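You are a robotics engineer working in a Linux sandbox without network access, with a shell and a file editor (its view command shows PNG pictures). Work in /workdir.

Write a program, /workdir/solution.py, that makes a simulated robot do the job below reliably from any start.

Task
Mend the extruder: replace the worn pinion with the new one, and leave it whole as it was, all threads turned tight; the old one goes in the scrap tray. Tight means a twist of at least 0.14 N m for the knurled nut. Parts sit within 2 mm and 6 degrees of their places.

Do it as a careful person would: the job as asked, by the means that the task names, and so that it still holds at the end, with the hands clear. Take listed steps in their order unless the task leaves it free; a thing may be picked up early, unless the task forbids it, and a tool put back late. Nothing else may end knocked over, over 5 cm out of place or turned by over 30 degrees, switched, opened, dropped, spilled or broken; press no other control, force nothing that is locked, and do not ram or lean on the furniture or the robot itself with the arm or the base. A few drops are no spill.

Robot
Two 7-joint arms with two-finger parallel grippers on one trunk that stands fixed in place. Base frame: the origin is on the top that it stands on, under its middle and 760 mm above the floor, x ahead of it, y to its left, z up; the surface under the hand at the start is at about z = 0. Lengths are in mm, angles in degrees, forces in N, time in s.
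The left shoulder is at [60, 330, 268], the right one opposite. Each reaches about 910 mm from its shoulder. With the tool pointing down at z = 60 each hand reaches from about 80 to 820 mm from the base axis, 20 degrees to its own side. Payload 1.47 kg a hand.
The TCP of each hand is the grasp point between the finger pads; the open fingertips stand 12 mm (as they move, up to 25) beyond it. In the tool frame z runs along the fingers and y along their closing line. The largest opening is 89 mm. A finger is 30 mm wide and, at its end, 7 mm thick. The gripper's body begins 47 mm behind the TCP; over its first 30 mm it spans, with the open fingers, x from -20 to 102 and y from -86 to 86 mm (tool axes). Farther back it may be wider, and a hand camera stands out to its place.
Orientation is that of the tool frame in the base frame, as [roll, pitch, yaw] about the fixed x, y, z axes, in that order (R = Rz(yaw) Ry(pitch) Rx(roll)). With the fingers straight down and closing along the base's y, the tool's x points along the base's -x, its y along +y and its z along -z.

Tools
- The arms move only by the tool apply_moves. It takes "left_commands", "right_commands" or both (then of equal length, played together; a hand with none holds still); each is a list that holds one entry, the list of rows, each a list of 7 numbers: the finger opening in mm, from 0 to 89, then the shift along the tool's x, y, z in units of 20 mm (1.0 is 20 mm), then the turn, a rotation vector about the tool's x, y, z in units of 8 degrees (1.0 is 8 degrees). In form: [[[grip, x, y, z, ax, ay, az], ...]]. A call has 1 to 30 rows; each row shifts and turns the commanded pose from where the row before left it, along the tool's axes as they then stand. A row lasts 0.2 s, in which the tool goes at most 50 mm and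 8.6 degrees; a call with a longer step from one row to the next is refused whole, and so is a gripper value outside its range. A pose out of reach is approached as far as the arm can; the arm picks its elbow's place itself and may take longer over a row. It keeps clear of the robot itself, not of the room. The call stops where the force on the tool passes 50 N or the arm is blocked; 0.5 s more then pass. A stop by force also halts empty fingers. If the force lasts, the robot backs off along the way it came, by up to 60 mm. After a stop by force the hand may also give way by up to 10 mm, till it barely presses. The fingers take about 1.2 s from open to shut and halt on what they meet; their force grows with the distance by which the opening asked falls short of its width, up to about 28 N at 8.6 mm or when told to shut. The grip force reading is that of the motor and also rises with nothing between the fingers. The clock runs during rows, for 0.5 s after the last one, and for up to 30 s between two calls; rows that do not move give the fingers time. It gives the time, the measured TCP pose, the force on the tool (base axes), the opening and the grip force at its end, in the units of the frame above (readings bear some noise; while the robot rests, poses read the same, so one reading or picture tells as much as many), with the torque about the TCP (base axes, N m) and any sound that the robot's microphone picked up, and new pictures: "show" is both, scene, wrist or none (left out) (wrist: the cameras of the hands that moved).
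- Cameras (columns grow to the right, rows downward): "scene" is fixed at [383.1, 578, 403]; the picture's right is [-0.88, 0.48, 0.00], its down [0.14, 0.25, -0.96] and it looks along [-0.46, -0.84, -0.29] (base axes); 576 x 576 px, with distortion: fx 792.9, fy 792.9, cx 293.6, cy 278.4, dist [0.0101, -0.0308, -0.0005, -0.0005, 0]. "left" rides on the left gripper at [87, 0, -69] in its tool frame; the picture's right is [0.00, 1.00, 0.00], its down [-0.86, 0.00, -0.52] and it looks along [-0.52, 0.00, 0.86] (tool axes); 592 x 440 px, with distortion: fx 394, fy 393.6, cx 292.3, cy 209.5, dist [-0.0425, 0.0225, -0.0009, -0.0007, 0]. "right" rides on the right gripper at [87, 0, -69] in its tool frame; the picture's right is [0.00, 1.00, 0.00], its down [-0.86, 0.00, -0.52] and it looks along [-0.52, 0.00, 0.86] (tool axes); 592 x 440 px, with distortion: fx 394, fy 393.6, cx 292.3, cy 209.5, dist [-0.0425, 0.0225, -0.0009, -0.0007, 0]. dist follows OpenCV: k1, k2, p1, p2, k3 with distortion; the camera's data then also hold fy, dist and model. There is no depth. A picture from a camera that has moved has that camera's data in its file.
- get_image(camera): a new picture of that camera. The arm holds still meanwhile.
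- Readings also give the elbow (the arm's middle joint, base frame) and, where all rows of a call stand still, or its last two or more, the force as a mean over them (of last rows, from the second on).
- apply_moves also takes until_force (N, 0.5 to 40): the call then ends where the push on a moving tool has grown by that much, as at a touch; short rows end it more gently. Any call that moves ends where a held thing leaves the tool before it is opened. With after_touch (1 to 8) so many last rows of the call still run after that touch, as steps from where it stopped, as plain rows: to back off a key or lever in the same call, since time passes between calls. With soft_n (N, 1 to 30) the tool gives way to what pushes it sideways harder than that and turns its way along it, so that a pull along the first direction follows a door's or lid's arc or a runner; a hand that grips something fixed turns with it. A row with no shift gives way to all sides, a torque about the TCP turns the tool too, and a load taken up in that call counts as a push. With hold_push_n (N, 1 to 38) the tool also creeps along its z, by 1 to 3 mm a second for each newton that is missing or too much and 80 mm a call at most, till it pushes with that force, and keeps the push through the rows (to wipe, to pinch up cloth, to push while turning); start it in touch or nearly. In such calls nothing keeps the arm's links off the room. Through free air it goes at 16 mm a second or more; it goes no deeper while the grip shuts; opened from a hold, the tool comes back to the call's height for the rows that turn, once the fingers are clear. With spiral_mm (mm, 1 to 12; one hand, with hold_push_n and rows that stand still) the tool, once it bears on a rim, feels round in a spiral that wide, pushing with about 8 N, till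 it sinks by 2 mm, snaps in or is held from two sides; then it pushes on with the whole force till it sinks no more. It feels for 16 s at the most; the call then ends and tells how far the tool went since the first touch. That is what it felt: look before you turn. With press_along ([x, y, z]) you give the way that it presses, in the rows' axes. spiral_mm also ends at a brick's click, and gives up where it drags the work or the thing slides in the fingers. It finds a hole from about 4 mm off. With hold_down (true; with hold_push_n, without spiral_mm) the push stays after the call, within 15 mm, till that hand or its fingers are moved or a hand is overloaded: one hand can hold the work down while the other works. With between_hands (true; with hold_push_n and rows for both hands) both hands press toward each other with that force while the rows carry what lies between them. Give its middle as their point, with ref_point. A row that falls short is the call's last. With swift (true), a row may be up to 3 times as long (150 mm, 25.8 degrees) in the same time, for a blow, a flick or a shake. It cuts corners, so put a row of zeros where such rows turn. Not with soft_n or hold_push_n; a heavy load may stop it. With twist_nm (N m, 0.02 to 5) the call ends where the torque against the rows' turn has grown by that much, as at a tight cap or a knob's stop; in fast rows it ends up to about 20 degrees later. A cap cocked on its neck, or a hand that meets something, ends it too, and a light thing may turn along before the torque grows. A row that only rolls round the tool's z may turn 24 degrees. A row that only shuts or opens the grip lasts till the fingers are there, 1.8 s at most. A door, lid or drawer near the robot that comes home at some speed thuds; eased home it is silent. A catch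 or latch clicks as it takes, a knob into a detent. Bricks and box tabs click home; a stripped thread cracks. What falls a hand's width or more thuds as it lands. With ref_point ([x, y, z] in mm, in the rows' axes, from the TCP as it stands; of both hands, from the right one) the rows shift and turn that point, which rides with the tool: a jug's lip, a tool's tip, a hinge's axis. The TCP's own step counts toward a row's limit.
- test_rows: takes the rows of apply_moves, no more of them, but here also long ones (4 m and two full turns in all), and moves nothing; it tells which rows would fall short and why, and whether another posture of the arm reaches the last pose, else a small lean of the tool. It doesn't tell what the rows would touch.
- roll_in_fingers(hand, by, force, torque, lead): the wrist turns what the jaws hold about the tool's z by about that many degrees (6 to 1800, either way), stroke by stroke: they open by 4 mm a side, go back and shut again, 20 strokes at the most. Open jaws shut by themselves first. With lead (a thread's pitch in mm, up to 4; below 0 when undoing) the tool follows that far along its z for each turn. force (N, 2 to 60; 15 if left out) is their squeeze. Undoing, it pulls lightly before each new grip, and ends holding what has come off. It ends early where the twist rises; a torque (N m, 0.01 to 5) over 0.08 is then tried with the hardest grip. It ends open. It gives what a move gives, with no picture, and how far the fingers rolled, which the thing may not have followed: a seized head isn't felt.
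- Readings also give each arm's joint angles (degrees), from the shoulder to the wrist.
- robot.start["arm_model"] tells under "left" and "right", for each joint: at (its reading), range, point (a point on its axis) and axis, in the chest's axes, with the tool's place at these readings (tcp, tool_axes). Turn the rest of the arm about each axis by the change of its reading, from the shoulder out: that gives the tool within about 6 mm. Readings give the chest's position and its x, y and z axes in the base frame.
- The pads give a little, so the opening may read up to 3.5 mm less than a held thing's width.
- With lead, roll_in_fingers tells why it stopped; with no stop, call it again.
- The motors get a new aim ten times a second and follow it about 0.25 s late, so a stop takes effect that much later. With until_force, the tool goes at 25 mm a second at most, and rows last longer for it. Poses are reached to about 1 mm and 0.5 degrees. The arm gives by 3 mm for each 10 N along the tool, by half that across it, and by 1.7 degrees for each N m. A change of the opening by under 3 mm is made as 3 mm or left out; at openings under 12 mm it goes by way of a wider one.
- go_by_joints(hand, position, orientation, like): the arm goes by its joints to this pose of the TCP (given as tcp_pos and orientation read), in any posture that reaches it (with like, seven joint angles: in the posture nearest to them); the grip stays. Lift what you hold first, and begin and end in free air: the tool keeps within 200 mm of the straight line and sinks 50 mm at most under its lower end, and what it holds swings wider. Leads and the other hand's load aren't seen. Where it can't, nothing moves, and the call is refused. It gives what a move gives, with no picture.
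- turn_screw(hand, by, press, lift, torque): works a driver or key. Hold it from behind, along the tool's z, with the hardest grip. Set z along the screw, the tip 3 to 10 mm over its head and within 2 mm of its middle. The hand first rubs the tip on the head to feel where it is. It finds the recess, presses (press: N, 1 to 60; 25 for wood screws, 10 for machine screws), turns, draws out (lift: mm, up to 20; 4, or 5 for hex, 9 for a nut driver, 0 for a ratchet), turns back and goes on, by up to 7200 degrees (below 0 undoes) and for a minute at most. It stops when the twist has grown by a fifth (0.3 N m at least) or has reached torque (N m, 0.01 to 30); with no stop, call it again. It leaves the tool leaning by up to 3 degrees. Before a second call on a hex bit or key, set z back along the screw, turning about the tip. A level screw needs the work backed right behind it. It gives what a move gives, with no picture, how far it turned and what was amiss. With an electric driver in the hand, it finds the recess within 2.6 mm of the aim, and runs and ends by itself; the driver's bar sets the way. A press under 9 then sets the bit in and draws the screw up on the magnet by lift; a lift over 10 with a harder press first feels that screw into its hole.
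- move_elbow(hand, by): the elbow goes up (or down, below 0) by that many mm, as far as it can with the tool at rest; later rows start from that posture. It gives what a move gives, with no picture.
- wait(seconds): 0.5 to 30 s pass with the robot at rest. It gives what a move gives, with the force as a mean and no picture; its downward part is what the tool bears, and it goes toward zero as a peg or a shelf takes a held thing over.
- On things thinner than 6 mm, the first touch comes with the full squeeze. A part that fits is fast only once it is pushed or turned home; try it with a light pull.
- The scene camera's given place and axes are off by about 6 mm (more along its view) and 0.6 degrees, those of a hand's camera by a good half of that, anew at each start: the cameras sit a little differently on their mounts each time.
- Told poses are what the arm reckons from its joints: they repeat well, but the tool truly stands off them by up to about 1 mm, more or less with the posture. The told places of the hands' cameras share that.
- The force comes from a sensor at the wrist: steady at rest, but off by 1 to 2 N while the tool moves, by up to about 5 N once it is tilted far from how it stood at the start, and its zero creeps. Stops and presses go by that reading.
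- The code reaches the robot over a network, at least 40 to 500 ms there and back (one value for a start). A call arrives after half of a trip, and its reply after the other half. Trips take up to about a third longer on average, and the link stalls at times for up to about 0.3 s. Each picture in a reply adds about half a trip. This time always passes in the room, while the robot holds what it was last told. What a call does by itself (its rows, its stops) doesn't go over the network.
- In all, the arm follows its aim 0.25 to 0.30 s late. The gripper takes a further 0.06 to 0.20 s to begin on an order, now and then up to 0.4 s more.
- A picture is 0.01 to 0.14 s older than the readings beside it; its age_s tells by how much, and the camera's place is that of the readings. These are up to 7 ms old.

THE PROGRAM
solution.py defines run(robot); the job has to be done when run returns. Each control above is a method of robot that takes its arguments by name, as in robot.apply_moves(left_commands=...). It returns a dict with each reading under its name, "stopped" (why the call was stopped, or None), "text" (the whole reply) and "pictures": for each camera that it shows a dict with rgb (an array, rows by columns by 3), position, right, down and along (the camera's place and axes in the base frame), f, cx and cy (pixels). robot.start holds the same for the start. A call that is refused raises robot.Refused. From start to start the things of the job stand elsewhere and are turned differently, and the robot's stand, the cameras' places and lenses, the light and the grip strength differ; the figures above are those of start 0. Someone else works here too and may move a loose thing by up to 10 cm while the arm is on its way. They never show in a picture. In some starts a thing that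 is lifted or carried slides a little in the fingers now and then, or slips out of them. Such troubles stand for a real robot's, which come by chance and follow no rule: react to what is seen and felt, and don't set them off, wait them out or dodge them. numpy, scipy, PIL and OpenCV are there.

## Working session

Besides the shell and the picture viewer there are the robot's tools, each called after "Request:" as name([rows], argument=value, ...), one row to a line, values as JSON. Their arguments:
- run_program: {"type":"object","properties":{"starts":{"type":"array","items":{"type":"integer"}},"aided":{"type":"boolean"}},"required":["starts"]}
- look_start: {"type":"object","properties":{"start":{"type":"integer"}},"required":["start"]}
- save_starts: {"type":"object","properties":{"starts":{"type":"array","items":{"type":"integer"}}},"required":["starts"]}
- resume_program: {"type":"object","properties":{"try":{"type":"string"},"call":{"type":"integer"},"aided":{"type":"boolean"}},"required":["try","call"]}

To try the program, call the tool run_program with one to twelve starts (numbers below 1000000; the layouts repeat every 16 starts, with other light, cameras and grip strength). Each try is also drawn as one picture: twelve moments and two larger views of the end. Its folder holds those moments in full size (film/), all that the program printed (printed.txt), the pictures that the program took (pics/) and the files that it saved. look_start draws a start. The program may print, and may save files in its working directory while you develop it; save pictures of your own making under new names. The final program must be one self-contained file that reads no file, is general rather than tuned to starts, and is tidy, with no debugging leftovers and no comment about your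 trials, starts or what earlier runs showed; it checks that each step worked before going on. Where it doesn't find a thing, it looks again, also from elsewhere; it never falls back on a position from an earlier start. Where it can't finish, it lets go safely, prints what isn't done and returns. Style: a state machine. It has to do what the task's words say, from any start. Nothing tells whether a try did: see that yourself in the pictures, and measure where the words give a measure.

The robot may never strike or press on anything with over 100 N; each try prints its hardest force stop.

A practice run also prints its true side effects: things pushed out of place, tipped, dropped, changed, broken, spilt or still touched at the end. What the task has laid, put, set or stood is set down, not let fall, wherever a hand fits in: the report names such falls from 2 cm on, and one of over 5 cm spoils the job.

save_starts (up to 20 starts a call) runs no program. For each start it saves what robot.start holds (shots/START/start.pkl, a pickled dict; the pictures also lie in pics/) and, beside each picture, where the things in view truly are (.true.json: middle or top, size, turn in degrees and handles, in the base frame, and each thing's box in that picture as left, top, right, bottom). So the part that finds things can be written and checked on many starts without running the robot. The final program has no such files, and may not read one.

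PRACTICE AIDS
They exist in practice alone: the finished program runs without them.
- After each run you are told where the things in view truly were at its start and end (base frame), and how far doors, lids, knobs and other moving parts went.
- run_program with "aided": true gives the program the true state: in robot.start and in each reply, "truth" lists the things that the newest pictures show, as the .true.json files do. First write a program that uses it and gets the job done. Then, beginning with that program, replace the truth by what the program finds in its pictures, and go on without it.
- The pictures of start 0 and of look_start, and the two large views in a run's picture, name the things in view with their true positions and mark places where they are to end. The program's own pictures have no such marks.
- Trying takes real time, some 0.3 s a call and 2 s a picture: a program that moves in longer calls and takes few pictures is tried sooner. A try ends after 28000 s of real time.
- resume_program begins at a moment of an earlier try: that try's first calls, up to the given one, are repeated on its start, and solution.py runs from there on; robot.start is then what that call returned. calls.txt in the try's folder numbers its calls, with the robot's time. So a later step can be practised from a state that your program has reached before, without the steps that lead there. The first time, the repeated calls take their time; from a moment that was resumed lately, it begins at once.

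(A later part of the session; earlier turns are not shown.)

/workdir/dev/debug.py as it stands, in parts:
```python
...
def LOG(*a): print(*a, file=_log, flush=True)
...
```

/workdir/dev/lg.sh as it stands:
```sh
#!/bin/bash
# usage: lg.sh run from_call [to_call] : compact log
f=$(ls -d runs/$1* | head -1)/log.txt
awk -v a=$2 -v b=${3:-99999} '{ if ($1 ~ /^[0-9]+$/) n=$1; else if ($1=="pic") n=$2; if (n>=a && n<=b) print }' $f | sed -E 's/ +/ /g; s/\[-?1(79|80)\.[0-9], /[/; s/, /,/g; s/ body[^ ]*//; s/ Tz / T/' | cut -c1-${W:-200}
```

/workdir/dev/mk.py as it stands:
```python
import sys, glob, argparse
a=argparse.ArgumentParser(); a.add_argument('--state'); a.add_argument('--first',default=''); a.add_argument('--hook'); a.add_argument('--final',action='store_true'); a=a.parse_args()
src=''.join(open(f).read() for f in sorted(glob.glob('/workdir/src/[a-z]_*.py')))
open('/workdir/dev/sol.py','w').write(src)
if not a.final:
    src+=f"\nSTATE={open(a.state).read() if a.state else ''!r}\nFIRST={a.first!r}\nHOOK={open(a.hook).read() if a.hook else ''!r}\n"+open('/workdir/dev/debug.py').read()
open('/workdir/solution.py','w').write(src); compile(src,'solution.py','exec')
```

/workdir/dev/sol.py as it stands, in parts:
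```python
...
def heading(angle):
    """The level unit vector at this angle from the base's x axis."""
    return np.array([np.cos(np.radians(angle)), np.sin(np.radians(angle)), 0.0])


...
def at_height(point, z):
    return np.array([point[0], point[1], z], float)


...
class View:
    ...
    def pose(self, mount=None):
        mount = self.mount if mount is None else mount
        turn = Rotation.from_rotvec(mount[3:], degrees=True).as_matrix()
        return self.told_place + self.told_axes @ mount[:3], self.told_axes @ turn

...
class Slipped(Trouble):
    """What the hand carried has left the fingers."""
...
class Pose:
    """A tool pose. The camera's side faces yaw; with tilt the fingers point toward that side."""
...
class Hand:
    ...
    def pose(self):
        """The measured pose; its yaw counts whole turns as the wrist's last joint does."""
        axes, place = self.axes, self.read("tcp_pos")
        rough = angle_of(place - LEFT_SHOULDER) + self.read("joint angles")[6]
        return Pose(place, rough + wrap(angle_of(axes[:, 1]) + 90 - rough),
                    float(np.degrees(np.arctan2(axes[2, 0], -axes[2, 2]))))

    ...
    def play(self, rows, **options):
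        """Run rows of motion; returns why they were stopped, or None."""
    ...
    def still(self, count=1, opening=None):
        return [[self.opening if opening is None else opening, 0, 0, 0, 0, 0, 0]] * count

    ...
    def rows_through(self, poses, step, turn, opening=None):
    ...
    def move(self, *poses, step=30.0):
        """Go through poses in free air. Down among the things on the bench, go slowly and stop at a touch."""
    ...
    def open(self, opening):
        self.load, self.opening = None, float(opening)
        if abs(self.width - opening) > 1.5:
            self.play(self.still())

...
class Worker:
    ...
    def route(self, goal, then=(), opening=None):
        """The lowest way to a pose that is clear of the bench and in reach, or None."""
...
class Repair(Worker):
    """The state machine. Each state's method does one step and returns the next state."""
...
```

```bash
cd /workdir && W=230 dev/lg.sh 027_start143 0 85; python3 dev/mk.py --state runs/025_start147/state_348.b64
```

```text
== on_retrieve call 0 t 0
 choose [60] 22.10 0.00 -> [P([148.9 -10.8 205.9] -120 0) [P([148.7 -12.4 170.1] -124 0) P([148.9 -10.8 205.9] -120 0) P([148.9 -10.8 205.9] -120 0)]]
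 2 427.1 T1 5 [149.0,-10.9,205.4] [-0.2,-119.8] F [-0.1,0.5,0.4] T0.02 w 22.1 J7 -21.3 
 pic 3 pinion[132,-70,59]-20/0 cover[172,18,15]-158/90 knurle[172,-158,7]-74/0 knurle[200,-73,7]16/0 scrap[28,-188,11]-102/0
 choose [60] 22.10 0.00 -> [P([146.7 -12.1 205.9] -0 0) [P([149. -10.9 205.4] -120 0) P([146.7 -12.1 205.9] -0 0) P([146.7 -12.1 205.9] -0 0)]]
 5 432.1 T1 19 [147.1,-12.6,205.3] [0.1,0.0] F [0.0,0.7,0.5] T0.01 w 22.1 J7 86.4 
 pic 6 pinion[132,-70,59]-20/0 cover[172,18,15]-158/90 knurle[172,-158,7]-74/0 knurle[200,-73,7]16/0 wornp[28,-188,13]-33/0 scrap[28,-188,11]-102/0
 choose [60] 22.10 0.00 -> [P([149.5 -12.9 205.9] -210 0) [P([147.1 -12.6 205.3] -0 -0) P([149.5 -12.9 205.9] -210 0) P([149.5 -12.9 205.9] -210 0)]]
 8 439.2 T1 30 [150.0,-12.7,205.1] [0.4,150.1] F [0.1,0.6,0.3] T0.02 w 22.1 J7 -98.5 
 9 440.1 1 [150.0,-12.6,205.0] [0.4,150.1] F [0.0,0.5,0.5] T0.02 w 22.1 J7 -98.4 
 pic 10 pinion[132,-70,59]-20/0 cover[172,18,15]-158/90 knurle[172,-158,7]-74/0 knurle[200,-73,7]16/0 wornp[28,-188,13]-33/0 scrap[28,-188,11]-102/0
 guesses <cover [148.2 -12.1 106.5] 90.6 hold [-0.1 0.8 22.7]> [ ] [0.00 25.00 50.00] [148.2 -12.1 106.5] -> [[170.2 15.9 12. ] [94.2 53.9 0. ] [220.2 71.9 84. ]]
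 choose [60] 22.10 0.00 -> [P([196.6 0.6 106. ] -210 0) [P([150. -12.6 205. ] -210 -0) P([196.6 0.6 106. ] -210 0) P([196.6 0.6 106. ] -210 0)]]
 12 446.3 T1 2 [150.0,-12.7,205.0] [0.4,150.1] F [-0.1,0.4,0.4] T0.02 w 22.1 J7 -98.4 
 13 451.6 23 [195.9,-0.1,106.1] [-0.2,149.7] F [-0.1,0.3,0.6] T0.02 w 22.1 J7 -101.7 {'until_force': 7} 
 14 452.6 2 [196.4,0.7,106.2] [-0.1,150.2] F [0.0,0.2,0.3] T0.02 w 22.1 J7 -101.3 
 pic 15 pinion[132,-70,59]-20/0 cover[172,18,15]-158/90 knurle[172,-158,7]-74/0 knurle[200,-73,7]16/0
 sight <cover [170.2 15.9 12. ] 90.6 hold [-0.1 0.8 22.7]> -> False
 choose [60] 22.10 0.00 -> [P([170.2 46.4 106. ] -90 0) [P([196.4 0.7 106.2] -210 0) P([170.2 46.4 106. ] -90 0) P([170.2 46.4 106. ] -90 0)]]
 17 457.9 T1 19 [171.0,46.3,106.2] [-0.1,-90.0] F [0.0,0.6,0.6] T0.01 w 22.1 J7 5.7 
 pic 18 pinion[132,-70,59]-20/0 cover[172,18,15]-158/90 knurle[172,-158,7]-74/0 knurle[200,-73,7]16/0 scrap[28,-188,11]-102/0
 sight <cover [170.2 15.9 12. ] 90.6 hold [-0.1 0.8 22.7]> -> False
 choose [60] 22.10 0.00 -> [P([143.7 0.6 106. ] 30 0) [P([171. 46.3 106.2] -90 0) P([143.7 0.6 106. ] 30 0) P([143.7 0.6 106. ] 30 0)]]
 20 463.3 T1 20 [142.9,0.6,106.0] [0.2,30.0] F [0.0,0.4,0.5] T0.02 w 22.1 J7 114.6 
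 pic 21 pinion[132,-70,59]-20/0 cover[172,18,15]-158/90 knurle[172,-158,7]-74/0 knurle[200,-73,7]16/0 wornp[28,-188,13]-33/0 scrap[28,-188,11]-102/0
 sight <cover [170.2 15.9 12. ] 90.6 hold [-0.1 0.8 22.7]> -> False
 inspect <cover [171.4 17.3 1.2] 22.4 lying hold [-0.1 0.8 22.7]> [170.2 15.9 12. ] -> True
 find <cover [171.4 17.3 1.2] 22.4 lying hold [-0.1 0.8 22.7]> [ ] [0.00 25.00 50.00] [[131.9 -87. 50. ]] -> None
 22 465.7 1 [142.9,0.6,106.0] [0.2,30.0] F [0.1,0.3,0.6] T0.02 w 22.1 J7 114.6 
 choose [30] 20.35 60 -> [P([171.4 17.3 37.6] 22 0) [P([142.9 0.6 106. ] 30 -0) P([171.4 17.3 97.6] 22 0) P([171.4 17.3 97.6] 22 0)]]
 24 467.0 T1 2 [142.9,0.6,106.0] [0.2,30.0] F [0.0,0.3,0.5] T0.02 w 22.1 J7 114.6 
 25 469.1 7 [171.6,17.6,97.0] [-0.3,22.5] F [-0.4,0.5,0.6] T0.02 w 22.1 J7 105.0 {'until_force': 7} 
 26 470.3 2 [171.7,17.6,98.4] [0.1,22.5] F [0.1,0.2,0.5] T0.02 w 22.1 J7 104.8 
 27 477.0 30 [171.8,16.7,38.4] [0.3,22.5] F [-0.2,0.4,0.6] T0.01 w 22.1 J7 95.3 {'until_force': 3.0} 
 28 477.9 1 [171.8,16.7,36.3] [0.3,22.5] F [0.1,0.4,0.6] T0.02 w 22.1 J7 94.7 {'until_force': 3.0} 
 29 479.4 1 [171.8,16.8,36.3] [0.3,22.5] F [0.1,0.4,0.6] T0.02 w 8.1 J7 94.7 
 30 481.1 5 [171.7,16.8,38.8] [0.3,22.5] F [0.0,0.3,0.6] T0.01 w 8.1 J7 95.3 
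 pulls_back 3 -0.50 -> False
 close_on_tumbled <cover [171.4 17.3 1.2] 22.4 lying hold [-0. 19. 19.7]> P([171.4 17.3 37.6] 22 0) -> True
 pick <cover [171.4 17.3 1.2] 22.4 lying hold [-0. 19. 19.7]> -> P([171.4 17.3 37.6] 22 0)
 choose [142] 42.00 35 <cover [171.4 17.3 1.2] 22.4 lying hold [-0. 19. 19.7]> -> [P([173. 41. 35.1] 0 0) [P([171.7 16.8 40. ] 22 -0) P([173. 41. 70.1] 0 0) P([173. 41. 70.1] 0 0)]]
 32 483.4 T1 7 [172.2,41.4,70.1] [-0.4,-0.3] F [0.2,0.3,0.3] T0.02 w 8.1 J7 83.6 
 33 484.7 3 [173.3,41.5,59.8] [0.2,0.2] F [0.1,0.2,0.3] T0.01 w 8.1 J7 81.7 {'until_force': 7} 
 34 489.0 30 [173.7,41.0,36.5] [0.2,0.2] F [0.2,0.6,1.0] T0.01 w 8.1 J7 77.4 {'until_force': 3.0} stopped in row 18 (left hand): the force on the tool changed by as much as was asked; the commanded pose now lies on the row's line,
 35 490.5 1 [173.7,41.0,36.5] [0.2,0.2] F [-0.1,0.4,0.6] T0.01 w 41.6 J7 77.4 
 36 491.8 3 [173.9,41.2,49.2] [0.0,0.2] F [0.2,0.3,0.5] T0.01 w 41.6 J7 80.3 
 37 494.1 8 [173.9,10.0,49.5] [-0.1,0.2] F [0.1,0.5,0.4] T0.01 w 41.6 J7 75.4 {'until_force': 5} 
 38 495.8 5 [173.4,10.0,108.7] [0.3,0.2] F [0.1,0.5,0.4] T0.02 w 41.6 J7 83.2 
 lower <cover [173.7 21.9 0. ] 0.1 lying hold [-0. 19. 19.7]> P([173. 41. 35.1] 0 0) [P([171.7 16.8 40. ] 22 -0) P([173. 41. 70.1] 0 0) P([173. 41. 70.1] 0 0)] 42.00 -> None
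 pic 39 pinion[132,-70,59]-20/0 cover[174,26,4]179/0 knurle[172,-158,7]-74/0 knurle[200,-73,7]16/0 wornp[28,-188,13]-33/0
 sight <cover [173.7 21.9 0. ] 0.1 lying hold [-0. 19. 19.7]> -> False
 choose [60] 41.60 0.00 -> [P([115.5 21.9 205.4] -0 20) [P([173.4 10. 108.7] 0 -0) P([115.5 21.9 205.4] -0 20) P([115.5 21.9 205.4] -0 20)]]
 41 498.3 T1 7 [115.7,22.2,205.5] [-20.1,-0.1] F [0.1,0.3,0.5] T0.0 w 41.6 J7 109.9 
 pic 42 pinion[132,-70,59]-20/0 cover[174,26,4]179/0 knurle[172,-158,7]-74/0 knurle[200,-73,7]16/0 wornp[28,-188,13]-33/0 scrap[28,-188,11]-102/0
 guesses <cover [173.7 21.9 0. ] 0.1 lying hold [-0. 19. 19.7]> [] [0.00] [173.7 21.9 0. ] -> [[172.8 27.5 0. ] [175.7 27.9 0. ] [211.7 125.9 90. ]]
 choose [60] 41.60 0.00 -> [P([133.8 50.1 87.4] -30 10) [P([115.7 22.2 205.5] -0 20) P([133.8 50.1 87.4] -30 10) P([133.8 50.1 87.4] -30 10)]]
 44 500.3 T1 2 [115.6,22.2,205.5] [-20.1,-0.1] F [0.1,0.3,0.5] T0.0 w 41.6 J7 109.9 
 45 506.0 25 [134.3,49.8,86.2] [-10.3,-30.0] F [-0.1,0.7,0.6] T-0.01 w 41.6 J7 78.9 {'until_force': 7} 
 46 507.1 2 [133.3,50.3,87.8] [-9.7,-30.0] F [0.1,0.6,0.4] T0.0 w 41.6 J7 78.3 
 pic 47 pinion[132,-70,59]-20/0 cover[174,26,4]179/0 knurle[172,-158,7]-74/0 knurle[200,-73,7]16/0 scrap[28,-188,11]-102/0
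 sight <cover [174.6 26.1 0. ] 0.1 hold [-0. 19. 19.7]> -> True
 choose [60] 41.60 0.00 -> [P([201. 41.4 94. ] -150 0) [P([133.3 50.3 87.8] -30 10) P([201. 41.4 94. ] -150 0) P([201. 41.4 94. ] -150 0)]]
 49 512.2 T1 20 [200.9,40.8,94.5] [-0.1,-150.1] F [0.0,0.4,0.4] T0.01 w 41.6 J7 -48.1 
 pic 50 pinion[132,-70,59]-20/0 cover[174,26,4]179/0 knurle[172,-158,7]-74/0 knurle[200,-73,7]16/0 scrap[28,-188,11]-102/0
 sight <cover [174.9 26.7 0. ] -0.1 hold [-0. 19. 19.7]> -> True
 inspect <cover [174.7 26.4 0. ] -0.1 hold [-0. 19. 19.7]> [172.8 27.5 0. ] -> True
 find <cover [174.7 26.4 0. ] -0.1 hold [-0. 19. 19.7]> -> None
 choose [[0 P([174.7 26.4 26.5] -0 0)] [45 P([178.4 26.4 29.5] -0 15)] [0 P([174.7 26.4 26.5] -180 0)]] 42.00 60 <cover [174.7 26.4 0. ] -0.1 hold [-0. 19. 19.7]> -> [P([174.7 26.4 26.5] -180 0) [P([200.9 40.8 94.5] -150 0) P([174
 on_retrieve -> State.FIT_COVER
== on_fit_cover call 51 t 512.2
 choose [[0 P([174.7 26.4 26.5] -0 0)] [45 P([178.4 26.4 29.5] -0 15)] [0 P([174.7 26.4 26.5] -180 0)]] 42.00 60 -> [P([174.7 26.4 26.5] -180 0) [P([200.9 40.8 94.5] -150 0) P([174.7 26.4 86.5] -180 0) P([174.7 26.4 86.5] -180 0)]
 53 514.0 T2 2 [200.9,40.9,94.4] [-0.1,-150.1] F [0.0,0.5,0.5] T0.01 w 41.6 J7 -48.1 
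 54 516.0 7 [175.0,26.5,86.3] [0.0,180.0] F [0.0,0.5,0.3] T0.02 w 41.6 J7 -70.2 {'until_force': 7} 
 55 517.1 2 [175.1,26.5,86.4] [0.0,-179.9] F [0.0,0.5,0.4] T0.01 w 41.6 J7 -70.1 
 pic 56 pinion[132,-70,59]-20/0 cover[174,26,4]179/0 knurle[172,-158,7]-74/0 knurle[200,-73,7]16/0 scrap[28,-188,11]-102/0
 sight <cover [174.7 26.7 0. ] -0.0 hold [-0. 19. 19.7]> -> True
 57 519.5 7 [173.9,26.9,52.8] [0.1,179.6] F [-0.1,0.4,0.6] T0.02 w 41.6 J7 -68.0 {'until_force': 7} 
 pic 58 pinion[132,-70,59]-20/0 cover[174,26,4]179/0 knurle[172,-158,7]-74/0 knurle[200,-73,7]16/0 scrap[28,-188,11]-102/0
 sight <cover [175. 27.4 0. ] -0.0 hold [-0. 19. 19.7]> -> True
 59 520.9 2 [175.1,26.5,45.3] [0.1,-179.9] F [0.1,0.6,0.6] T0.02 w 41.6 J7 -67.1 {'until_force': 7} 
 60 523.2 8 [174.5,27.8,26.2] [0.1,-179.9] F [-0.1,0.5,0.7] T0.01 w 41.6 J7 -65.2 {'until_force': 4.0} 
 61 524.5 1 [174.5,28.0,26.1] [0.1,179.6] F [0.1,0.4,0.8] T0.01 w 29.9 J7 -65.6 
 close_on <cover [175. 27.4 0. ] -0.0 hold [-0.5 -0. 22.1]> P([175. 27.4 26.5] -180 0) 42.00 -> True
 pic 62 pinion[132,-70,59]-20/0 cover[174,28,4]179/0 knurle[172,-158,7]-74/0 knurle[200,-73,7]16/0 scrap[28,-188,11]-102/0
 sight <cover [174.8 28.9 0. ] -0.2 hold [-0.5 -0. 22.1]> -> True
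 check_hold <cover [174.8 28.9 0. ] -0.2 hold [-0.3 0.9 22.1]> -> 0.90
 63 526.0 3 [174.9,28.2,38.0] [0.1,179.6] F [0.1,0.6,0.3] T0.01 w 29.9 J7 -67.0 
 pick <cover [174.8 28.9 0. ] -0.2 hold [-0.3 0.9 22.1]> -> P([175. 27.4 26.5] -180 0)
 65 530.5 T1 18 [134.0,-75.0,130.9] [-0.1,-89.3] F [0.1,0.4,0.3] T0.01 w 29.9 J7 2.2 
 66 531.6 2 [132.4,-73.9,123.7] [-0.1,-89.3] F [0.1,0.5,0.4] T0.01 w 29.9 J7 0.2 {'until_force': 7} 
 pic 67 pinion[132,-70,59]-20/0 cover[131,-72,101]-90/0 knurle[172,-158,7]-74/0 knurle[200,-73,7]16/0 scrap[28,-188,11]-102/0
 sight <cover [131.2 -73.2 97.6] 90.6 hold [-0.3 0.9 22.1]> -> True
 check_hold <cover [131.2 -73.2 97.6] 90.6 hold [-0.7 1.2 22.1]> -> 0.52
 68 533.2 3 [133.0,-75.1,113.9] [-0.1,-89.3] F [0.0,0.4,0.2] T0.02 w 29.9 J7 -5.3 {'until_force': 7} 
 69 537.5 19 [132.5,-75.5,94.2] [0.2,-89.3] F [0.2,1.0,1.3] T0.01 w 29.9 J7 -14.2 {'until_force': 3.0} stopped in row 18 (left hand): the force on the tool changed by as much as was asked; the commanded pose now lies on the row's 
 slide_on <cover [131.4 -74.7 68. ] 90.6 hold [-0.7 1.2 22.1]> [131.7 -74. 68. ] 84.00 -89.36 -> True
 70 538.8 1 [132.5,-75.5,94.2] [0.2,-89.3] F [0.0,0.5,0.6] T0.01 w 41.6 J7 -14.2 
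 71 540.5 5 [132.4,-75.0,143.7] [0.4,-89.3] F [0.0,0.5,0.5] T0.02 w 41.6 J7 -0.7 
 pic 72 pinion[132,-70,59]-20/0 cover[131,-73,72]-90/0 knurle[172,-158,7]-74/0 knurle[200,-73,7]16/0 scrap[28,-188,11]-102/0
 sight <cover [131.8 -74.7 68. ] 90.7 hold [-0.7 1.2 22.1]> 3 -> True
 confirm <cover [131.8 -74.7 68. ] 90.7 hold [-0.7 1.2 22.1]> 3 -> True
 on_fit_cover -> State.FIT_NUT
== on_fit_nut call 72 t 540.5
 73 541.8 1 [132.4,-75.1,143.6] [0.4,-89.3] F [0.0,0.6,0.4] T0.01 w 31.5 J7 -0.8 
 choose [96] 32.00 60 -> [P([200.5 -74.3 27. ] 0 0) [P([132.4 -75.1 143.6] -89 -0) P([200.5 -74.3 120. ] 0 0) P([200.5 -74.3 87. ] 0 0)]]
 75 543.1 T1 2 [132.6,-75.0,144.0] [0.2,-89.3] F [-0.1,0.6,0.3] T0.01 w 31.5 J7 0.0 
 76 548.2 22 [200.3,-73.9,86.9] [0.3,0.2] F [0.0,0.3,0.3] T0.01 w 31.5 J7 59.7 {'until_force': 7} 
 pic 77 pinion[132,-70,59]-20/0 cover[131,-73,72]-90/0 knurle[172,-158,7]-74/0 knurle[200,-73,7]16/0 wornp[28,-188,13]-33/0 scrap[28,-188,11]-102/0
 sight <nut [200.3 -74.9 0. ] 109.6 hold [-0.4 0.9 20.1]> -> True
 78 550.7 7 [200.2,-74.8,53.7] [-0.1,-0.3] F [-0.1,0.4,0.4] T0.02 w 31.5 J7 53.2 {'until_force': 7} 
 pic 79 pinion[132,-70,59]-20/0 cover[131,-73,72]-90/0 knurle[172,-158,7]-74/0 knurle[200,-73,7]16/0 scrap[28,-188,11]-102/0
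 sight <nut [200.9 -75.2 0. ] 109.6 hold [-0.4 0.9 20.1]> -> True
 80 552.1 2 [200.6,-75.0,45.2] [-0.1,0.2] F [0.1,0.6,0.4] T0.01 w 31.5 J7 52.0 {'until_force': 7} 
 81 554.4 8 [200.8,-75.6,26.4] [-0.1,0.2] F [-0.1,0.6,0.4] T0.02 w 31.5 J7 49.0 {'until_force': 4.0} 
 82 555.9 1 [200.8,-75.6,26.4] [-0.1,-0.1] F [-0.2,0.7,0.4] T0.01 w 21.2 J7 48.8 
 close_on <nut [200.9 -75.2 0. ] 109.6 hold [ 0. -0. 19.4]> P([200.9 -75.2 27. ] 0 0) 32.00 -> True
 pic 83 pinion[132,-70,59]-20/0 cover[131,-73,72]-90/0 knurle[172,-158,7]-74/0 knurle[200,-75,7]15/0 scrap[28,-188,11]-102/0
 sight <nut [201.4 -76.8 0. ] 109.6 hold [ 0. -0. 19.4]> -> True
 check_hold <nut [201.4 -76.8 0. ] 109.6 hold [ 0.5 1.2 19.4]> -> 1.27
 84 557.5 3 [200.6,-75.5,38.2] [0.0,-0.1] F [0.1,0.6,0.3] T0.01 w 21.2 J7 50.1 
 pick <nut [201.4 -76.8 0. ] 109.6 hold [ 0.5 1.2 19.4]> -> P([200.9 -75.2 27. ] 0 0)
```

Request:
resume_program(try="runs/025_start147", call=348, aided=true)

```text
start 147: the program ran to its end; ended at 806 s after 268 calls; force stops 0; side effects: none; picture: runs/028_start147/film.png
truly, at the start (base frame, mm): idler roller middle [132.0, -36.0, 58.0], turned -90.0 degrees; extruder cover middle [132.0, -23.0, 72.0], turned -90.0 degrees; knurled nut middle [132.0, 7.0, 83.0], turned -90.0 degrees; knurled nut middle [132.0, -53.0, 83.0], turned -90.0 degrees; worn pinion middle [132.0, -20.0, 59.0], turned -90.0 degrees; scrap top [30.0, -118.0, 4.0], turned 12.0 degrees; test cradle clamp middle [300.0, -193.0, 87.0], turned to 105.0 degrees (shut 0.0, open 105.0); bench power supply volts dial middle [394.0, -238.0, 62.0], turned to 0.0 degrees (shut 0.0, open 270.0); small monitor power switch middle [565.0, 145.0, 109.0], turned to -12.0 degrees (shut -12.0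, open 12.0); soldering station power switch middle [310.0, 196.0, 59.0], turned to -12.0 degrees (shut -12.0, open 12.0); bench power supply middle [481.0, -260.0, 75.0], turned -90.0 degrees; cell charger test button middle [440.0, -125.0, 38.0], slid to -0.0 (shut 0.0, open 3.0); bench power supply power switch middle [398.0, -300.0, 64.0], turned to -12.0 degrees (shut -12.0, open 12.0); black banana plug middle [343.0, -240.0, 33.0], turned -90.0 degrees; black test lead middle [362.0, -199.0, 15.0]; red banana plug middle [343.0, -280.0, 33.0], turned -90.0 degrees
truly, at the end (base frame, mm): idler roller middle [132.0, -37.0, 58.0], turned -101.0 degrees; pinion middle [132.0, -20.0, 59.0], turned 132.0 degrees; extruder cover middle [132.0, -23.0, 72.0], turned -91.0 degrees; knurled nut middle [132.0, 7.0, 83.0], turned 89.0 degrees; knurled nut middle [131.0, -53.0, 83.0], turned 90.0 degrees; worn pinion middle [33.0, -118.0, 13.0], turned -89.0 degrees; scrap top [30.0, -118.0, 4.0], turned 12.0 degrees; extruder body middle [132.0, -23.0, 45.0], turned -91.0 degrees; lithium cell middle [248.0, -81.0, 9.0], turned -85.0 degrees; test cradle clamp middle [300.0, -193.0, 87.0], turned to 105.0 degrees (shut 0.0, open 105.0); driver board middle [255.0, 40.0, 4.0], turned -82.0 degrees; lithium cell middle [311.0, -91.0, 9.0], turned -85.0 degrees; solder reel middle [262.0, 140.0, 36.0], turned -90.0 degrees; flux brush middle [215.0, -160.0, 10.0], turned -90.0 degrees; plywood tag middle [345.0, 30.0, 3.0], turned -96.0 degrees; soldering station power switch middle [310.0, 196.0, 59.0], turned to -12.0 degrees (shut -12.0, open 12.0)
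truly, parts that move: test cradle clamp turns from 0 (shut) to 105 (open) degrees: 105 at the start, 105 to 105 on the way, 105 at the end; bench power supply volts dial turns from 0 (shut) to 270 (open) degrees: 0 at the start, 0 to 0 on the way, 0 at the end; small monitor power switch turns from -12 (shut) to 12 (open) degrees: -12 at the start, -12 to -12 on the way, -12 at the end; soldering station power switch turns from -12 (shut) to 12 (open) degrees: -12 at the start, -12 to -12 on the way, -12 at the end; cell charger test button slides from 0 (shut) to 3 (open) mm: -0 at the start, -0 to -0 on the way, -0 at the end; bench power supply power switch turns from -12 (shut) to 12 (open) degrees: -12 at the start, -12 to -12 on the way, -12 at the end; soldering station heat dial turns from 0 (shut) to 180 (open) degrees: 0 at the start, 0 to 0 on the way, 0 at the end; charger front sprung contact slides from 0 (shut) to 7 (open) mm: -0 at the start, -0 to -0 on the way, -0 at the end
A nut is tight at 0.26 N m.
A nut is tight at 0.21 N m.
The extruder is mended, and the worn pinion is in the scrap tray.
```

```bash
cd /workdir && cat > dev/h_drop.tpl <<'E'
import random
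MOST_SETBACKS = 45
DROPS = __DROPS__
_rng = random.Random(None)
def _drop(self, part):
    hand = self.hand
    key = part.name
    if DROPS.get(key, 0) <= 0: return
    if not hasattr(self, '_seeded'):
        self._seeded = True; _rng.seed(int(abs(hand.mount.sum()) * 1e6) + __SEED__)
    for _ in range(30):
        far = _rng.random() < 0.45
        off = np.array([_rng.uniform(-10, 75), _rng.uniform(-100, 100), 0]) if far else np.array([_rng.uniform(-20, 40), _rng.uniform(-45, 45), 0])
        goal = Pose(at_height(self.bench.extruder[0] + off, _rng.uniform(124, 135)), _rng.uniform(-170, 60))
        start = Pose(goal.place + 30 * heading(_rng.uniform(0, 360)), goal.yaw + _rng.uniform(-25, 25))
        way = self.route(start, [goal])
        if way: break
    else: return
    DROPS[key] -= 1
    hand.move(*way)
    rows = hand.rows_through([goal], 8, 7.5)
    rows = [rows[0]] + [[hand.width + 9, *r[1:]] for r in rows[1:]]
    hand.load = None; hand.play(rows + hand.still(2, hand.width + 9)); hand.play(hand.still(1, 0)); hand.load = part
    LOG('## DROP', key, 'at', hand.pose.place, 't', hand.robot.t)
    raise Slipped(f"the {key} slipped out of the fingers (hook)")
_slide, _tray = Repair.slide_on, Repair.over_tray
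def slide_on(self, part, *a):
    _drop(self, part); return _slide(self, part, *a)
def over_tray(self, part):
    _drop(self, part); return _tray(self, part)
Repair.slide_on, Repair.over_tray = slide_on, over_tray
E
cat > dev/drop.sh <<'E'
#!/bin/bash
# usage: drop.sh "{'cover':5}" seed [mk args]
sed "s/__DROPS__/$1/; s/__SEED__/$2/" /workdir/dev/h_drop.tpl > /tmp/hook.py; shift 2; python3 /workdir/dev/mk.py --hook /tmp/hook.py "$@"
E
chmod +x dev/drop.sh
cat > dev/drops.py <<'E'
"""summary of drops: drops.py RUNPREFIX"""
import sys,glob,re
for d in sorted(glob.glob(f'/workdir/runs/{sys.argv[1]}*')):
    print(d.split('/')[-1]); key=None; n=0
    for l in open(d+'/log.txt'):
        w=l.split()
        if not w: continue
        if w[0].isdigit(): n=int(w[0]); t=w[1]
        if w[0]=='##':
            key={'cover':'cover','nut':'knurle','new':'pinion','worn':'wornp'}[w[2]]; print(f'\n  call {n} t {t} DROP {w[2]}',end=' '); last=None
        elif key and w[0]=='pic':
            tr=' '.join(x for x in w[2:] if x.startswith(key))
            if tr and last is None: print(tr,end=' '); last=tr
        elif key and w[0]=='!!' and 'hook' not in l and w[1].startswith('on_'): print(f'\n      !!{n}',' '.join(w[1:])[:110],end=' ')
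        elif key and w[0] in('inspect',): print('I'+('+' if w[-1]=='True' else '-')+('L' if 'lying' in l else ''),end=' ')
        elif key and w[0] in('close_on','close_on_tumbled'): print(('T' if 'tumbled' in w[0] else 'C')+('+' if w[-1]=='True' else '-'),end=' ')
        elif key and w[0]=='slide_on': print('S'+('+' if w[-1]=='True' else '-'),end=' '); key=None if w[-1]=='True' else key
        elif key and w[0]=='on_scrap_worn': key=None
    print()
E
dev/drop.sh "{'cover':6}" 1
```

```text
(no output)
```

Request:
run_program(starts=[128,137,138,141], aided=true)

```text
start 128: the program ran to its end; ended at 849 s after 489 calls; force stops 0; side effects: none; picture: runs/029_start128/film.png
truly, at the start (base frame, mm): idler roller middle [132.0, -86.0, 58.0], turned -90.0 degrees; pinion middle [199.0, -37.0, 9.0], turned 158.0 degrees; extruder cover middle [132.0, -73.0, 72.0], turned -90.0 degrees; knurled nut middle [132.0, -43.0, 83.0], turned -90.0 degrees; knurled nut middle [132.0, -103.0, 83.0], turned -90.0 degrees; worn pinion middle [132.0, -70.0, 59.0], turned -90.0 degrees; charger front sprung contact middle [485.0, -112.0, 32.0], slid to -0.0 (shut 0.0, open 7.0); cell charger test button middle [440.0, -175.0, 38.0], slid to -0.0 (shut 0.0, open 3.0); test cradle clamp middle [300.0, -243.0, 87.0], turned to 105.0 degrees (shut 0.0, open 105.0); plywood tag middle [345.0, -20.0, 3.0], turned -96.0 degrees; charger rear sprung contact middle [525.0, -112.0, 32.0], slid to -0.0 (shut 0.0, open 7.0); lithium cell middle [311.0, -141.0, 9.0], turned -85.0 degrees; cell charger middle [485.0, -145.0, 21.0], turned -90.0 degrees; drill charging dock middle [485.0, -5.0, 12.0], turned -90.0 degrees; cell charger power switch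 middle [445.0, -197.0, 16.0], turned to -12.0 degrees (shut -12.0, open 12.0); driver board middle [255.0, -10.0, 4.0], turned -82.0 degrees
truly, at the end (base frame, mm): 
truly, parts that move: charger front sprung contact slides from 0 (shut) to 7 (open) mm: -0 at the start, -0 to -0 on the way, -0 at the end; cell charger test button slides from 0 (shut) to 3 (open) mm: -0 at the start, -0 to -0 on the way, -0 at the end; test cradle clamp turns from 0 (shut) to 105 (open) degrees: 105 at the start, 105 to 105 on the way, 105 at the end; charger rear sprung contact slides from 0 (shut) to 7 (open) mm: -0 at the start, -0 to -0 on the way, -0 at the end; cell charger power switch turns from -12 (shut) to 12 (open) degrees: -12 at the start, -12 to -12 on the way, -12 at the end; soldering station power switch turns from -12 (shut) to 12 (open) degrees: -12 at the start, -12 to -12 on the way, -12 at the end; soldering station heat dial turns from 0 (shut) to 180 (open) degrees: 0 at the start, 0 to 0 on the way, 0 at the end
re is no clear pose for the hand
Setback while trying to fit the cover: there is no clear pose for the hand
Setback while trying to fit the cover: there is no clear pose for the hand
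Setback while trying to fit the cover: there is no clear pose for the hand
Setback while trying to fit the cover: there is no clear pose for the hand
Setback while trying to fit the cover: there is no clear pose for the hand
Setback while trying to fit the cover: there is no clear pose for the hand
Setback while trying to fit the cover: there is no clear pose for the hand
Setback while trying to fit the cover: there is no clear pose for the hand
Setback while trying to fit the cover: there is no clear pose for the hand
Setback while trying to fit the cover: there is no clear pose for the hand
Setback while trying to fit the cover: there is no clear pose for the hand
Setback while trying to fit the cover: there is no clear pose for the hand
Setback while trying to fit the cover: there is no clear pose for the hand
Setback while trying to fit the cover: there is no clear pose for the hand
Setback while trying to fit the cover: there is no clear pose for the hand
Setback while trying to fit the cover: there is no clear pose for the hand
Setback while trying to fit the cover: there is no clear pose for the hand
Setback while trying to fit the cover: there is no clear pose for the hand
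Setback while trying to fit the cover: there is no clear pose for the hand
Setback while trying to fit the cover: there is no clear pose for the hand
Setback while trying to fit the cover: there is no clear pose for the hand
Setback while trying to fit the cover: there is no clear pose for the hand
Setback while trying to fit the cover: there is no clear pose for the hand
Setback while trying to fit the cover: there is no clear pose for the hand
Setback while trying to fit the cover: there is no clear pose for the hand
Setback while trying to fit the cover: there is no clear pose for the hand
Setback while trying to fit the cover: there is no clear pose for the hand
Setback while trying to fit the cover: there is no clear pose for the hand
Setback while trying to fit the cover: there is no clear pose for the hand
Setback while trying to fit the cover: there is no clear pose for the hand
Setback while trying to fit the cover: there is no clear pose for the hand
Setback while trying to fit the cover: there is no clear pose for the hand
Not done: fit the cover; fit and tighten the nuts; check the work.

start 137: the program ran to its end; ended at 871 s after 727 calls; force stops 0; side effects: none; picture: runs/029_start137/film.png
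truly, at the start (base frame, mm): idler roller middle [132.0, -36.0, 58.0], turned -90.0 degrees; extruder cover middle [132.0, -23.0, 72.0], turned -90.0 degrees; knurled nut middle [132.0, 7.0, 83.0], turned -90.0 degrees; knurled nut middle [132.0, -53.0, 83.0], turned -90.0 degrees; worn pinion middle [132.0, -20.0, 59.0], turned -90.0 degrees; scrap top [95.0, -167.0, 4.0], turned -136.0 degrees; small monitor power switch middle [565.0, 145.0, 109.0], turned to -12.0 degrees (shut -12.0, open 12.0); soldering station power switch middle [310.0, 196.0, 59.0], turned to -12.0 degrees (shut -12.0, open 12.0); plywood tag middle [345.0, 30.0, 3.0], turned -96.0 degrees; test cradle clamp middle [300.0, -193.0, 87.0], turned to 105.0 degrees (shut 0.0, open 105.0); charger front sprung contact middle [485.0, -63.0, 32.0], slid to -0.0 (shut 0.0, open 7.0); bench power supply power switch middle [398.0, -300.0, 64.0], turned to -12.0 degrees (shut -12.0, open 12.0); drill charging dock middle [485.0, 45.0, 12.0], turned -90.0 degrees; bench power supply volts dial middle [394.0, -238.0, 62.0], turned to 0.0 degrees (shut 0.0, open 270.0); solder reel middle [262.0, 140.0, 36.0], turned -90.0 degrees; cell charger test button middle [440.0, -125.0, 38.0], slid to -0.0 (shut 0.0, open 3.0)
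truly, at the end (base frame, mm): idler roller middle [131.0, -36.0, 58.0], turned -90.0 degrees; pinion middle [131.0, -20.0, 59.0], turned -104.0 degrees; extruder cover middle [277.0, -157.0, 4.0], turned 33.0 degrees; knurled nut middle [208.0, -28.0, 7.0], turned 0.0 degrees; worn pinion middle [97.0, -166.0, 13.0], turned -51.0 degrees; scrap top [95.0, -167.0, 4.0], turned -136.0 degrees; heat gun middle [325.0, -735.0, 97.0], turned -90.0 degrees; small monitor power switch middle [565.0, 145.0, 109.0], turned to -12.0 degrees (shut -12.0, open 12.0); soldering station power switch middle [310.0, 196.0, 59.0], turned to -12.0 degrees (shut -12.0, open 12.0); spliced lead middle [260.0, -600.0, 4.0], turned -80.0 degrees; small monitor middle [565.0, 355.0, 160.0], turned -90.0 degrees; soldering station middle [374.0, 240.0, 45.0], turned -90.0 degrees; tweezers middle [220.0, -535.0, 3.0], turned -2.0 degrees; solder reel middle [263.0, 140.0, 36.0], turned -90.0 degrees; plywood tag middle [345.0, 30.0, 3.0], turned -96.0 degrees; drill charging dock middle [485.0, 45.0, 12.0], turned -90.0 degrees
truly, parts that move: small monitor power switch turns from -12 (shut) to 12 (open) degrees: -12 at the start, -12 to -12 on the way, -12 at the end; soldering station power switch turns from -12 (shut) to 12 (open) degrees: -12 at the start, -12 to -12 on the way, -12 at the end; test cradle clamp turns from 0 (shut) to 105 (open) degrees: 105 at the start, 105 to 105 on the way, 105 at the end; charger front sprung contact slides from 0 (shut) to 7 (open) mm: -0 at the start, -0 to -0 on the way, -0 at the end; bench power supply power switch turns from -12 (shut) to 12 (open) degrees: -12 at the start, -12 to -12 on the way, -12 at the end; bench power supply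 volts dial turns from 0 (shut) to 270 (open) degrees: 0 at the start, 0 to 0 on the way, 0 at the end; cell charger test button slides from 0 (shut) to 3 (open) mm: -0 at the start, -0 to -0 on the way, -0 at the end; charger rear sprung contact slides from 0 (shut) to 7 (open) mm: -0 at the start, -0 to -0 on the way, -0 at the end
re is no clear pose for the hand
Setback while trying to fit the cover: there is no clear pose for the hand
Setback while trying to fit the cover: there is no clear pose for the hand
Setback while trying to fit the cover: there is no clear pose for the hand
Setback while trying to fit the cover: there is no clear pose for the hand
Setback while trying to fit the cover: there is no clear pose for the hand
Setback while trying to fit the cover: there is no clear pose for the hand
Setback while trying to fit the cover: there is no clear pose for the hand
Setback while trying to fit the cover: there is no clear pose for the hand
Setback while trying to fit the cover: there is no clear pose for the hand
Setback while trying to fit the cover: there is no clear pose for the hand
Setback while trying to fit the cover: there is no clear pose for the hand
Setback while trying to fit the cover: there is no clear pose for the hand
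Setback while trying to fit the cover: there is no clear pose for the hand
Setback while trying to fit the cover: there is no clear pose for the hand
Setback while trying to fit the cover: there is no clear pose for the hand
Setback while trying to fit the cover: there is no clear pose for the hand
Setback while trying to fit the cover: there is no clear pose for the hand
Setback while trying to fit the cover: there is no clear pose for the hand
Setback while trying to fit the cover: there is no clear pose for the hand
Setback while trying to fit the cover: there is no clear pose for the hand
Setback while trying to fit the cover: there is no clear pose for the hand
Setback while trying to fit the cover: there is no clear pose for the hand
Setback while trying to fit the cover: there is no clear pose for the hand
Setback while trying to fit the cover: there is no clear pose for the hand
Setback while trying to fit the cover: there is no clear pose for the hand
Setback while trying to fit the cover: there is no clear pose for the hand
Setback while trying to fit the cover: there is no clear pose for the hand
Setback while trying to fit the cover: there is no clear pose for the hand
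Setback while trying to fit the cover: there is no clear pose for the hand
Setback while trying to fit the cover: there is no clear pose for the hand
Setback while trying to fit the cover: there is no clear pose for the hand
Setback while trying to fit the cover: there is no clear pose for the hand
Not done: fit the cover; fit and tighten the nuts; check the work.

start 138: the program ran to its end; ended at 1667 s after 894 calls; force stops 0; side effects: flat cell was pushed out of place; picture: runs/029_start138/film.png
truly, at the start (base frame, mm): idler roller middle [132.0, -36.0, 58.0], turned -90.0 degrees; pinion middle [175.0, 104.0, 9.0], turned -54.0 degrees; extruder cover middle [132.0, -23.0, 72.0], turned -90.0 degrees; knurled nut middle [132.0, 7.0, 83.0], turned -90.0 degrees; knurled nut middle [132.0, -53.0, 83.0], turned -90.0 degrees; worn pinion middle [132.0, -20.0, 59.0], turned -90.0 degrees; scrap top [129.0, -163.0, 4.0], turned -115.0 degrees; bench power supply middle [481.0, -260.0, 75.0], turned -90.0 degrees; bench power supply volts dial middle [394.0, -238.0, 62.0], turned to 0.0 degrees (shut 0.0, open 270.0); bench power supply power switch middle [398.0, -300.0, 64.0], turned to -12.0 degrees (shut -12.0, open 12.0); small monitor power switch middle [565.0, 145.0, 109.0], turned to -12.0 degrees (shut -12.0, open 12.0); test cradle clamp middle [300.0, -193.0, 87.0], turned to 105.0 degrees (shut 0.0, open 105.0); soldering station power switch middle [310.0, 196.0, 59.0], turned to -12.0 degrees (shut -12.0, open 12.0); plywood tag middle [345.0, 30.0, 3.0], turned -96.0 degrees; drill charging dock middle [485.0, 45.0, 12.0], turned -90.0 degrees; charger front sprung contact middle [485.0, -63.0, 32.0], slid to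 -0.0 (shut 0.0, open 7.0)
truly, at the end (base frame, mm): 
truly, parts that move: bench power supply volts dial turns from 0 (shut) to 270 (open) degrees: 0 at the start, 0 to 0 on the way, 0 at the end; bench power supply power switch turns from -12 (shut) to 12 (open) degrees: -12 at the start, -12 to -12 on the way, -12 at the end; small monitor power switch turns from -12 (shut) to 12 (open) degrees: -12 at the start, -12 to -12 on the way, -12 at the end; test cradle clamp turns from 0 (shut) to 105 (open) degrees: 105 at the start, 105 to 105 on the way, 105 at the end; soldering station power switch turns from -12 (shut) to 12 (open) degrees: -12 at the start, -12 to -12 on the way, -12 at the end; charger front sprung contact slides from 0 (shut) to 7 (open) mm: -0 at the start, -0 to -0 on the way, -0 at the end; cell charger test button slides from 0 (shut) to 3 (open) mm: -0 at the start, -0 to -0 on the way, -0 at the end; charger rear sprung contact slides from 0 (shut) to 7 (open) mm: -0 at the start, -0 to -0 on the way, -0 at the end
re is no clear pose for the hand
Setback while trying to fit the cover: there is no clear pose for the hand
Setback while trying to fit the cover: there is no clear pose for the hand
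Setback while trying to fit the cover: there is no clear pose for the hand
Setback while trying to fit the cover: there is no clear pose for the hand
Setback while trying to fit the cover: there is no clear pose for the hand
Setback while trying to fit the cover: there is no clear pose for the hand
Setback while trying to fit the cover: there is no clear pose for the hand
Setback while trying to fit the cover: there is no clear pose for the hand
Setback while trying to fit the cover: there is no clear pose for the hand
Setback while trying to fit the cover: there is no clear pose for the hand
Setback while trying to fit the cover: there is no clear pose for the hand
Setback while trying to fit the cover: there is no clear pose for the hand
Setback while trying to fit the cover: there is no clear pose for the hand
Setback while trying to fit the cover: there is no clear pose for the hand
Setback while trying to fit the cover: there is no clear pose for the hand
Setback while trying to fit the cover: there is no clear pose for the hand
Setback while trying to fit the cover: there is no clear pose for the hand
Setback while trying to fit the cover: there is no clear pose for the hand
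Setback while trying to fit the cover: there is no clear pose for the hand
Setback while trying to fit the cover: there is no clear pose for the hand
Setback while trying to fit the cover: there is no clear pose for the hand
Setback while trying to fit the cover: there is no clear pose for the hand
Setback while trying to fit the cover: there is no clear pose for the hand
Setback while trying to fit the cover: there is no clear pose for the hand
Setback while trying to fit the cover: there is no clear pose for the hand
Setback while trying to fit the cover: there is no clear pose for the hand
Setback while trying to fit the cover: there is no clear pose for the hand
Setback while trying to fit the cover: there is no clear pose for the hand
Setback while trying to fit the cover: there is no clear pose for the hand
Setback while trying to fit the cover: there is no clear pose for the hand
Setback while trying to fit the cover: there is no clear pose for the hand
Setback while trying to fit the cover: there is no clear pose for the hand
Not done: fit the cover; fit and tighten the nuts; check the work.

start 141: the program ran to its end; ended at 1121 s after 788 calls; force stops 0; side effects: none; picture: runs/029_start141/film.png
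truly, at the start (base frame, mm): idler roller middle [132.0, -36.0, 58.0], turned -90.0 degrees; extruder cover middle [132.0, -23.0, 72.0], turned -90.0 degrees; knurled nut middle [132.0, 7.0, 83.0], turned -90.0 degrees; knurled nut middle [132.0, -53.0, 83.0], turned -90.0 degrees; worn pinion middle [132.0, -20.0, 59.0], turned -90.0 degrees; scrap top [62.0, -179.0, 4.0], turned -75.0 degrees; small monitor power switch middle [565.0, 145.0, 109.0], turned to -12.0 degrees (shut -12.0, open 12.0); test cradle clamp middle [300.0, -193.0, 87.0], turned to 105.0 degrees (shut 0.0, open 105.0); bench power supply volts dial middle [394.0, -238.0, 62.0], turned to 0.0 degrees (shut 0.0, open 270.0); bench power supply power switch middle [398.0, -300.0, 64.0], turned to -12.0 degrees (shut -12.0, open 12.0); bench power supply middle [481.0, -260.0, 75.0], turned -90.0 degrees; black banana plug middle [343.0, -240.0, 33.0], turned -90.0 degrees; red banana plug middle [343.0, -280.0, 33.0], turned -90.0 degrees; black test lead middle [362.0, -199.0, 15.0]; cell charger test button middle [440.0, -125.0, 38.0], slid to -0.0 (shut 0.0, open 3.0); red test lead middle [361.0, -321.0, 15.0]
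truly, at the end (base frame, mm): idler roller middle [132.0, -37.0, 58.0], turned -90.0 degrees; pinion middle [132.0, -21.0, 59.0], turned 64.0 degrees; extruder cover middle [133.0, -32.0, 73.0], turned -179.0 degrees; knurled nut middle [162.0, -142.0, 7.0], turned 32.0 degrees; knurled nut middle [199.0, 33.0, 7.0], turned 46.0 degrees; worn pinion middle [64.0, -180.0, 13.0], turned -126.0 degrees; scrap top [62.0, -179.0, 4.0], turned -75.0 degrees; heat gun middle [325.0, -735.0, 97.0], turned -90.0 degrees; spliced lead middle [260.0, -600.0, 4.0], turned -80.0 degrees; tweezers middle [220.0, -535.0, 3.0], turned -2.0 degrees; wire reel middle [365.0, -600.0, 14.0], turned -50.0 degrees
truly, parts that move: small monitor power switch turns from -12 (shut) to 12 (open) degrees: -12 at the start, -12 to -12 on the way, -12 at the end; test cradle clamp turns from 0 (shut) to 105 (open) degrees: 105 at the start, 105 to 105 on the way, 105 at the end; bench power supply volts dial turns from 0 (shut) to 270 (open) degrees: 0 at the start, 0 to 0 on the way, 0 at the end; bench power supply power switch turns from -12 (shut) to 12 (open) degrees: -12 at the start, -12 to -12 on the way, -12 at the end; cell charger test button slides from 0 (shut) to 3 (open) mm: -0 at the start, -0 to -0 on the way, -0 at the end; charger rear sprung contact slides from 0 (shut) to 7 (open) mm: -0 at the start, -0 to -0 on the way, -0 at the end; charger front sprung contact slides from 0 (shut) to 7 (open) mm: -0 at the start, -0 to -0 on the way, -0 at the end; soldering station power switch turns from -12 (shut) to 12 (open) degrees: -12 at the start, -12 to -12 on the way, -12 at the end
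re is no clear pose for the hand
Setback while trying to fit the cover: there is no clear pose for the hand
Setback while trying to fit the cover: there is no clear pose for the hand
Setback while trying to fit the cover: there is no clear pose for the hand
Setback while trying to fit the cover: there is no clear pose for the hand
Setback while trying to fit the cover: there is no clear pose for the hand
Setback while trying to fit the cover: there is no clear pose for the hand
Setback while trying to fit the cover: there is no clear pose for the hand
Setback while trying to fit the cover: there is no clear pose for the hand
Setback while trying to fit the cover: there is no clear pose for the hand
Setback while trying to fit the cover: there is no clear pose for the hand
Setback while trying to fit the cover: there is no clear pose for the hand
Setback while trying to fit the cover: there is no clear pose for the hand
Setback while trying to fit the cover: there is no clear pose for the hand
Setback while trying to fit the cover: there is no clear pose for the hand
Setback while trying to fit the cover: there is no clear pose for the hand
Setback while trying to fit the cover: there is no clear pose for the hand
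Setback while trying to fit the cover: there is no clear pose for the hand
Setback while trying to fit the cover: there is no clear pose for the hand
Setback while trying to fit the cover: there is no clear pose for the hand
Setback while trying to fit the cover: there is no clear pose for the hand
Setback while trying to fit the cover: there is no clear pose for the hand
Setback while trying to fit the cover: there is no clear pose for the hand
Setback while trying to fit the cover: there is no clear pose for the hand
Setback while trying to fit the cover: there is no clear pose for the hand
Setback while trying to fit the cover: there is no clear pose for the hand
Setback while trying to fit the cover: there is no clear pose for the hand
Setback while trying to fit the cover: there is no clear pose for the hand
Setback while trying to fit the cover: there is no clear pose for the hand
Setback while trying to fit the cover: there is no clear pose for the hand
Setback while trying to fit the cover: there is no clear pose for the hand
Setback while trying to fit the cover: there is no clear pose for the hand
Setback while trying to fit the cover: there is no clear pose for the hand
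Not done: fit the cover; fit and tighten the nuts; check the work.
```

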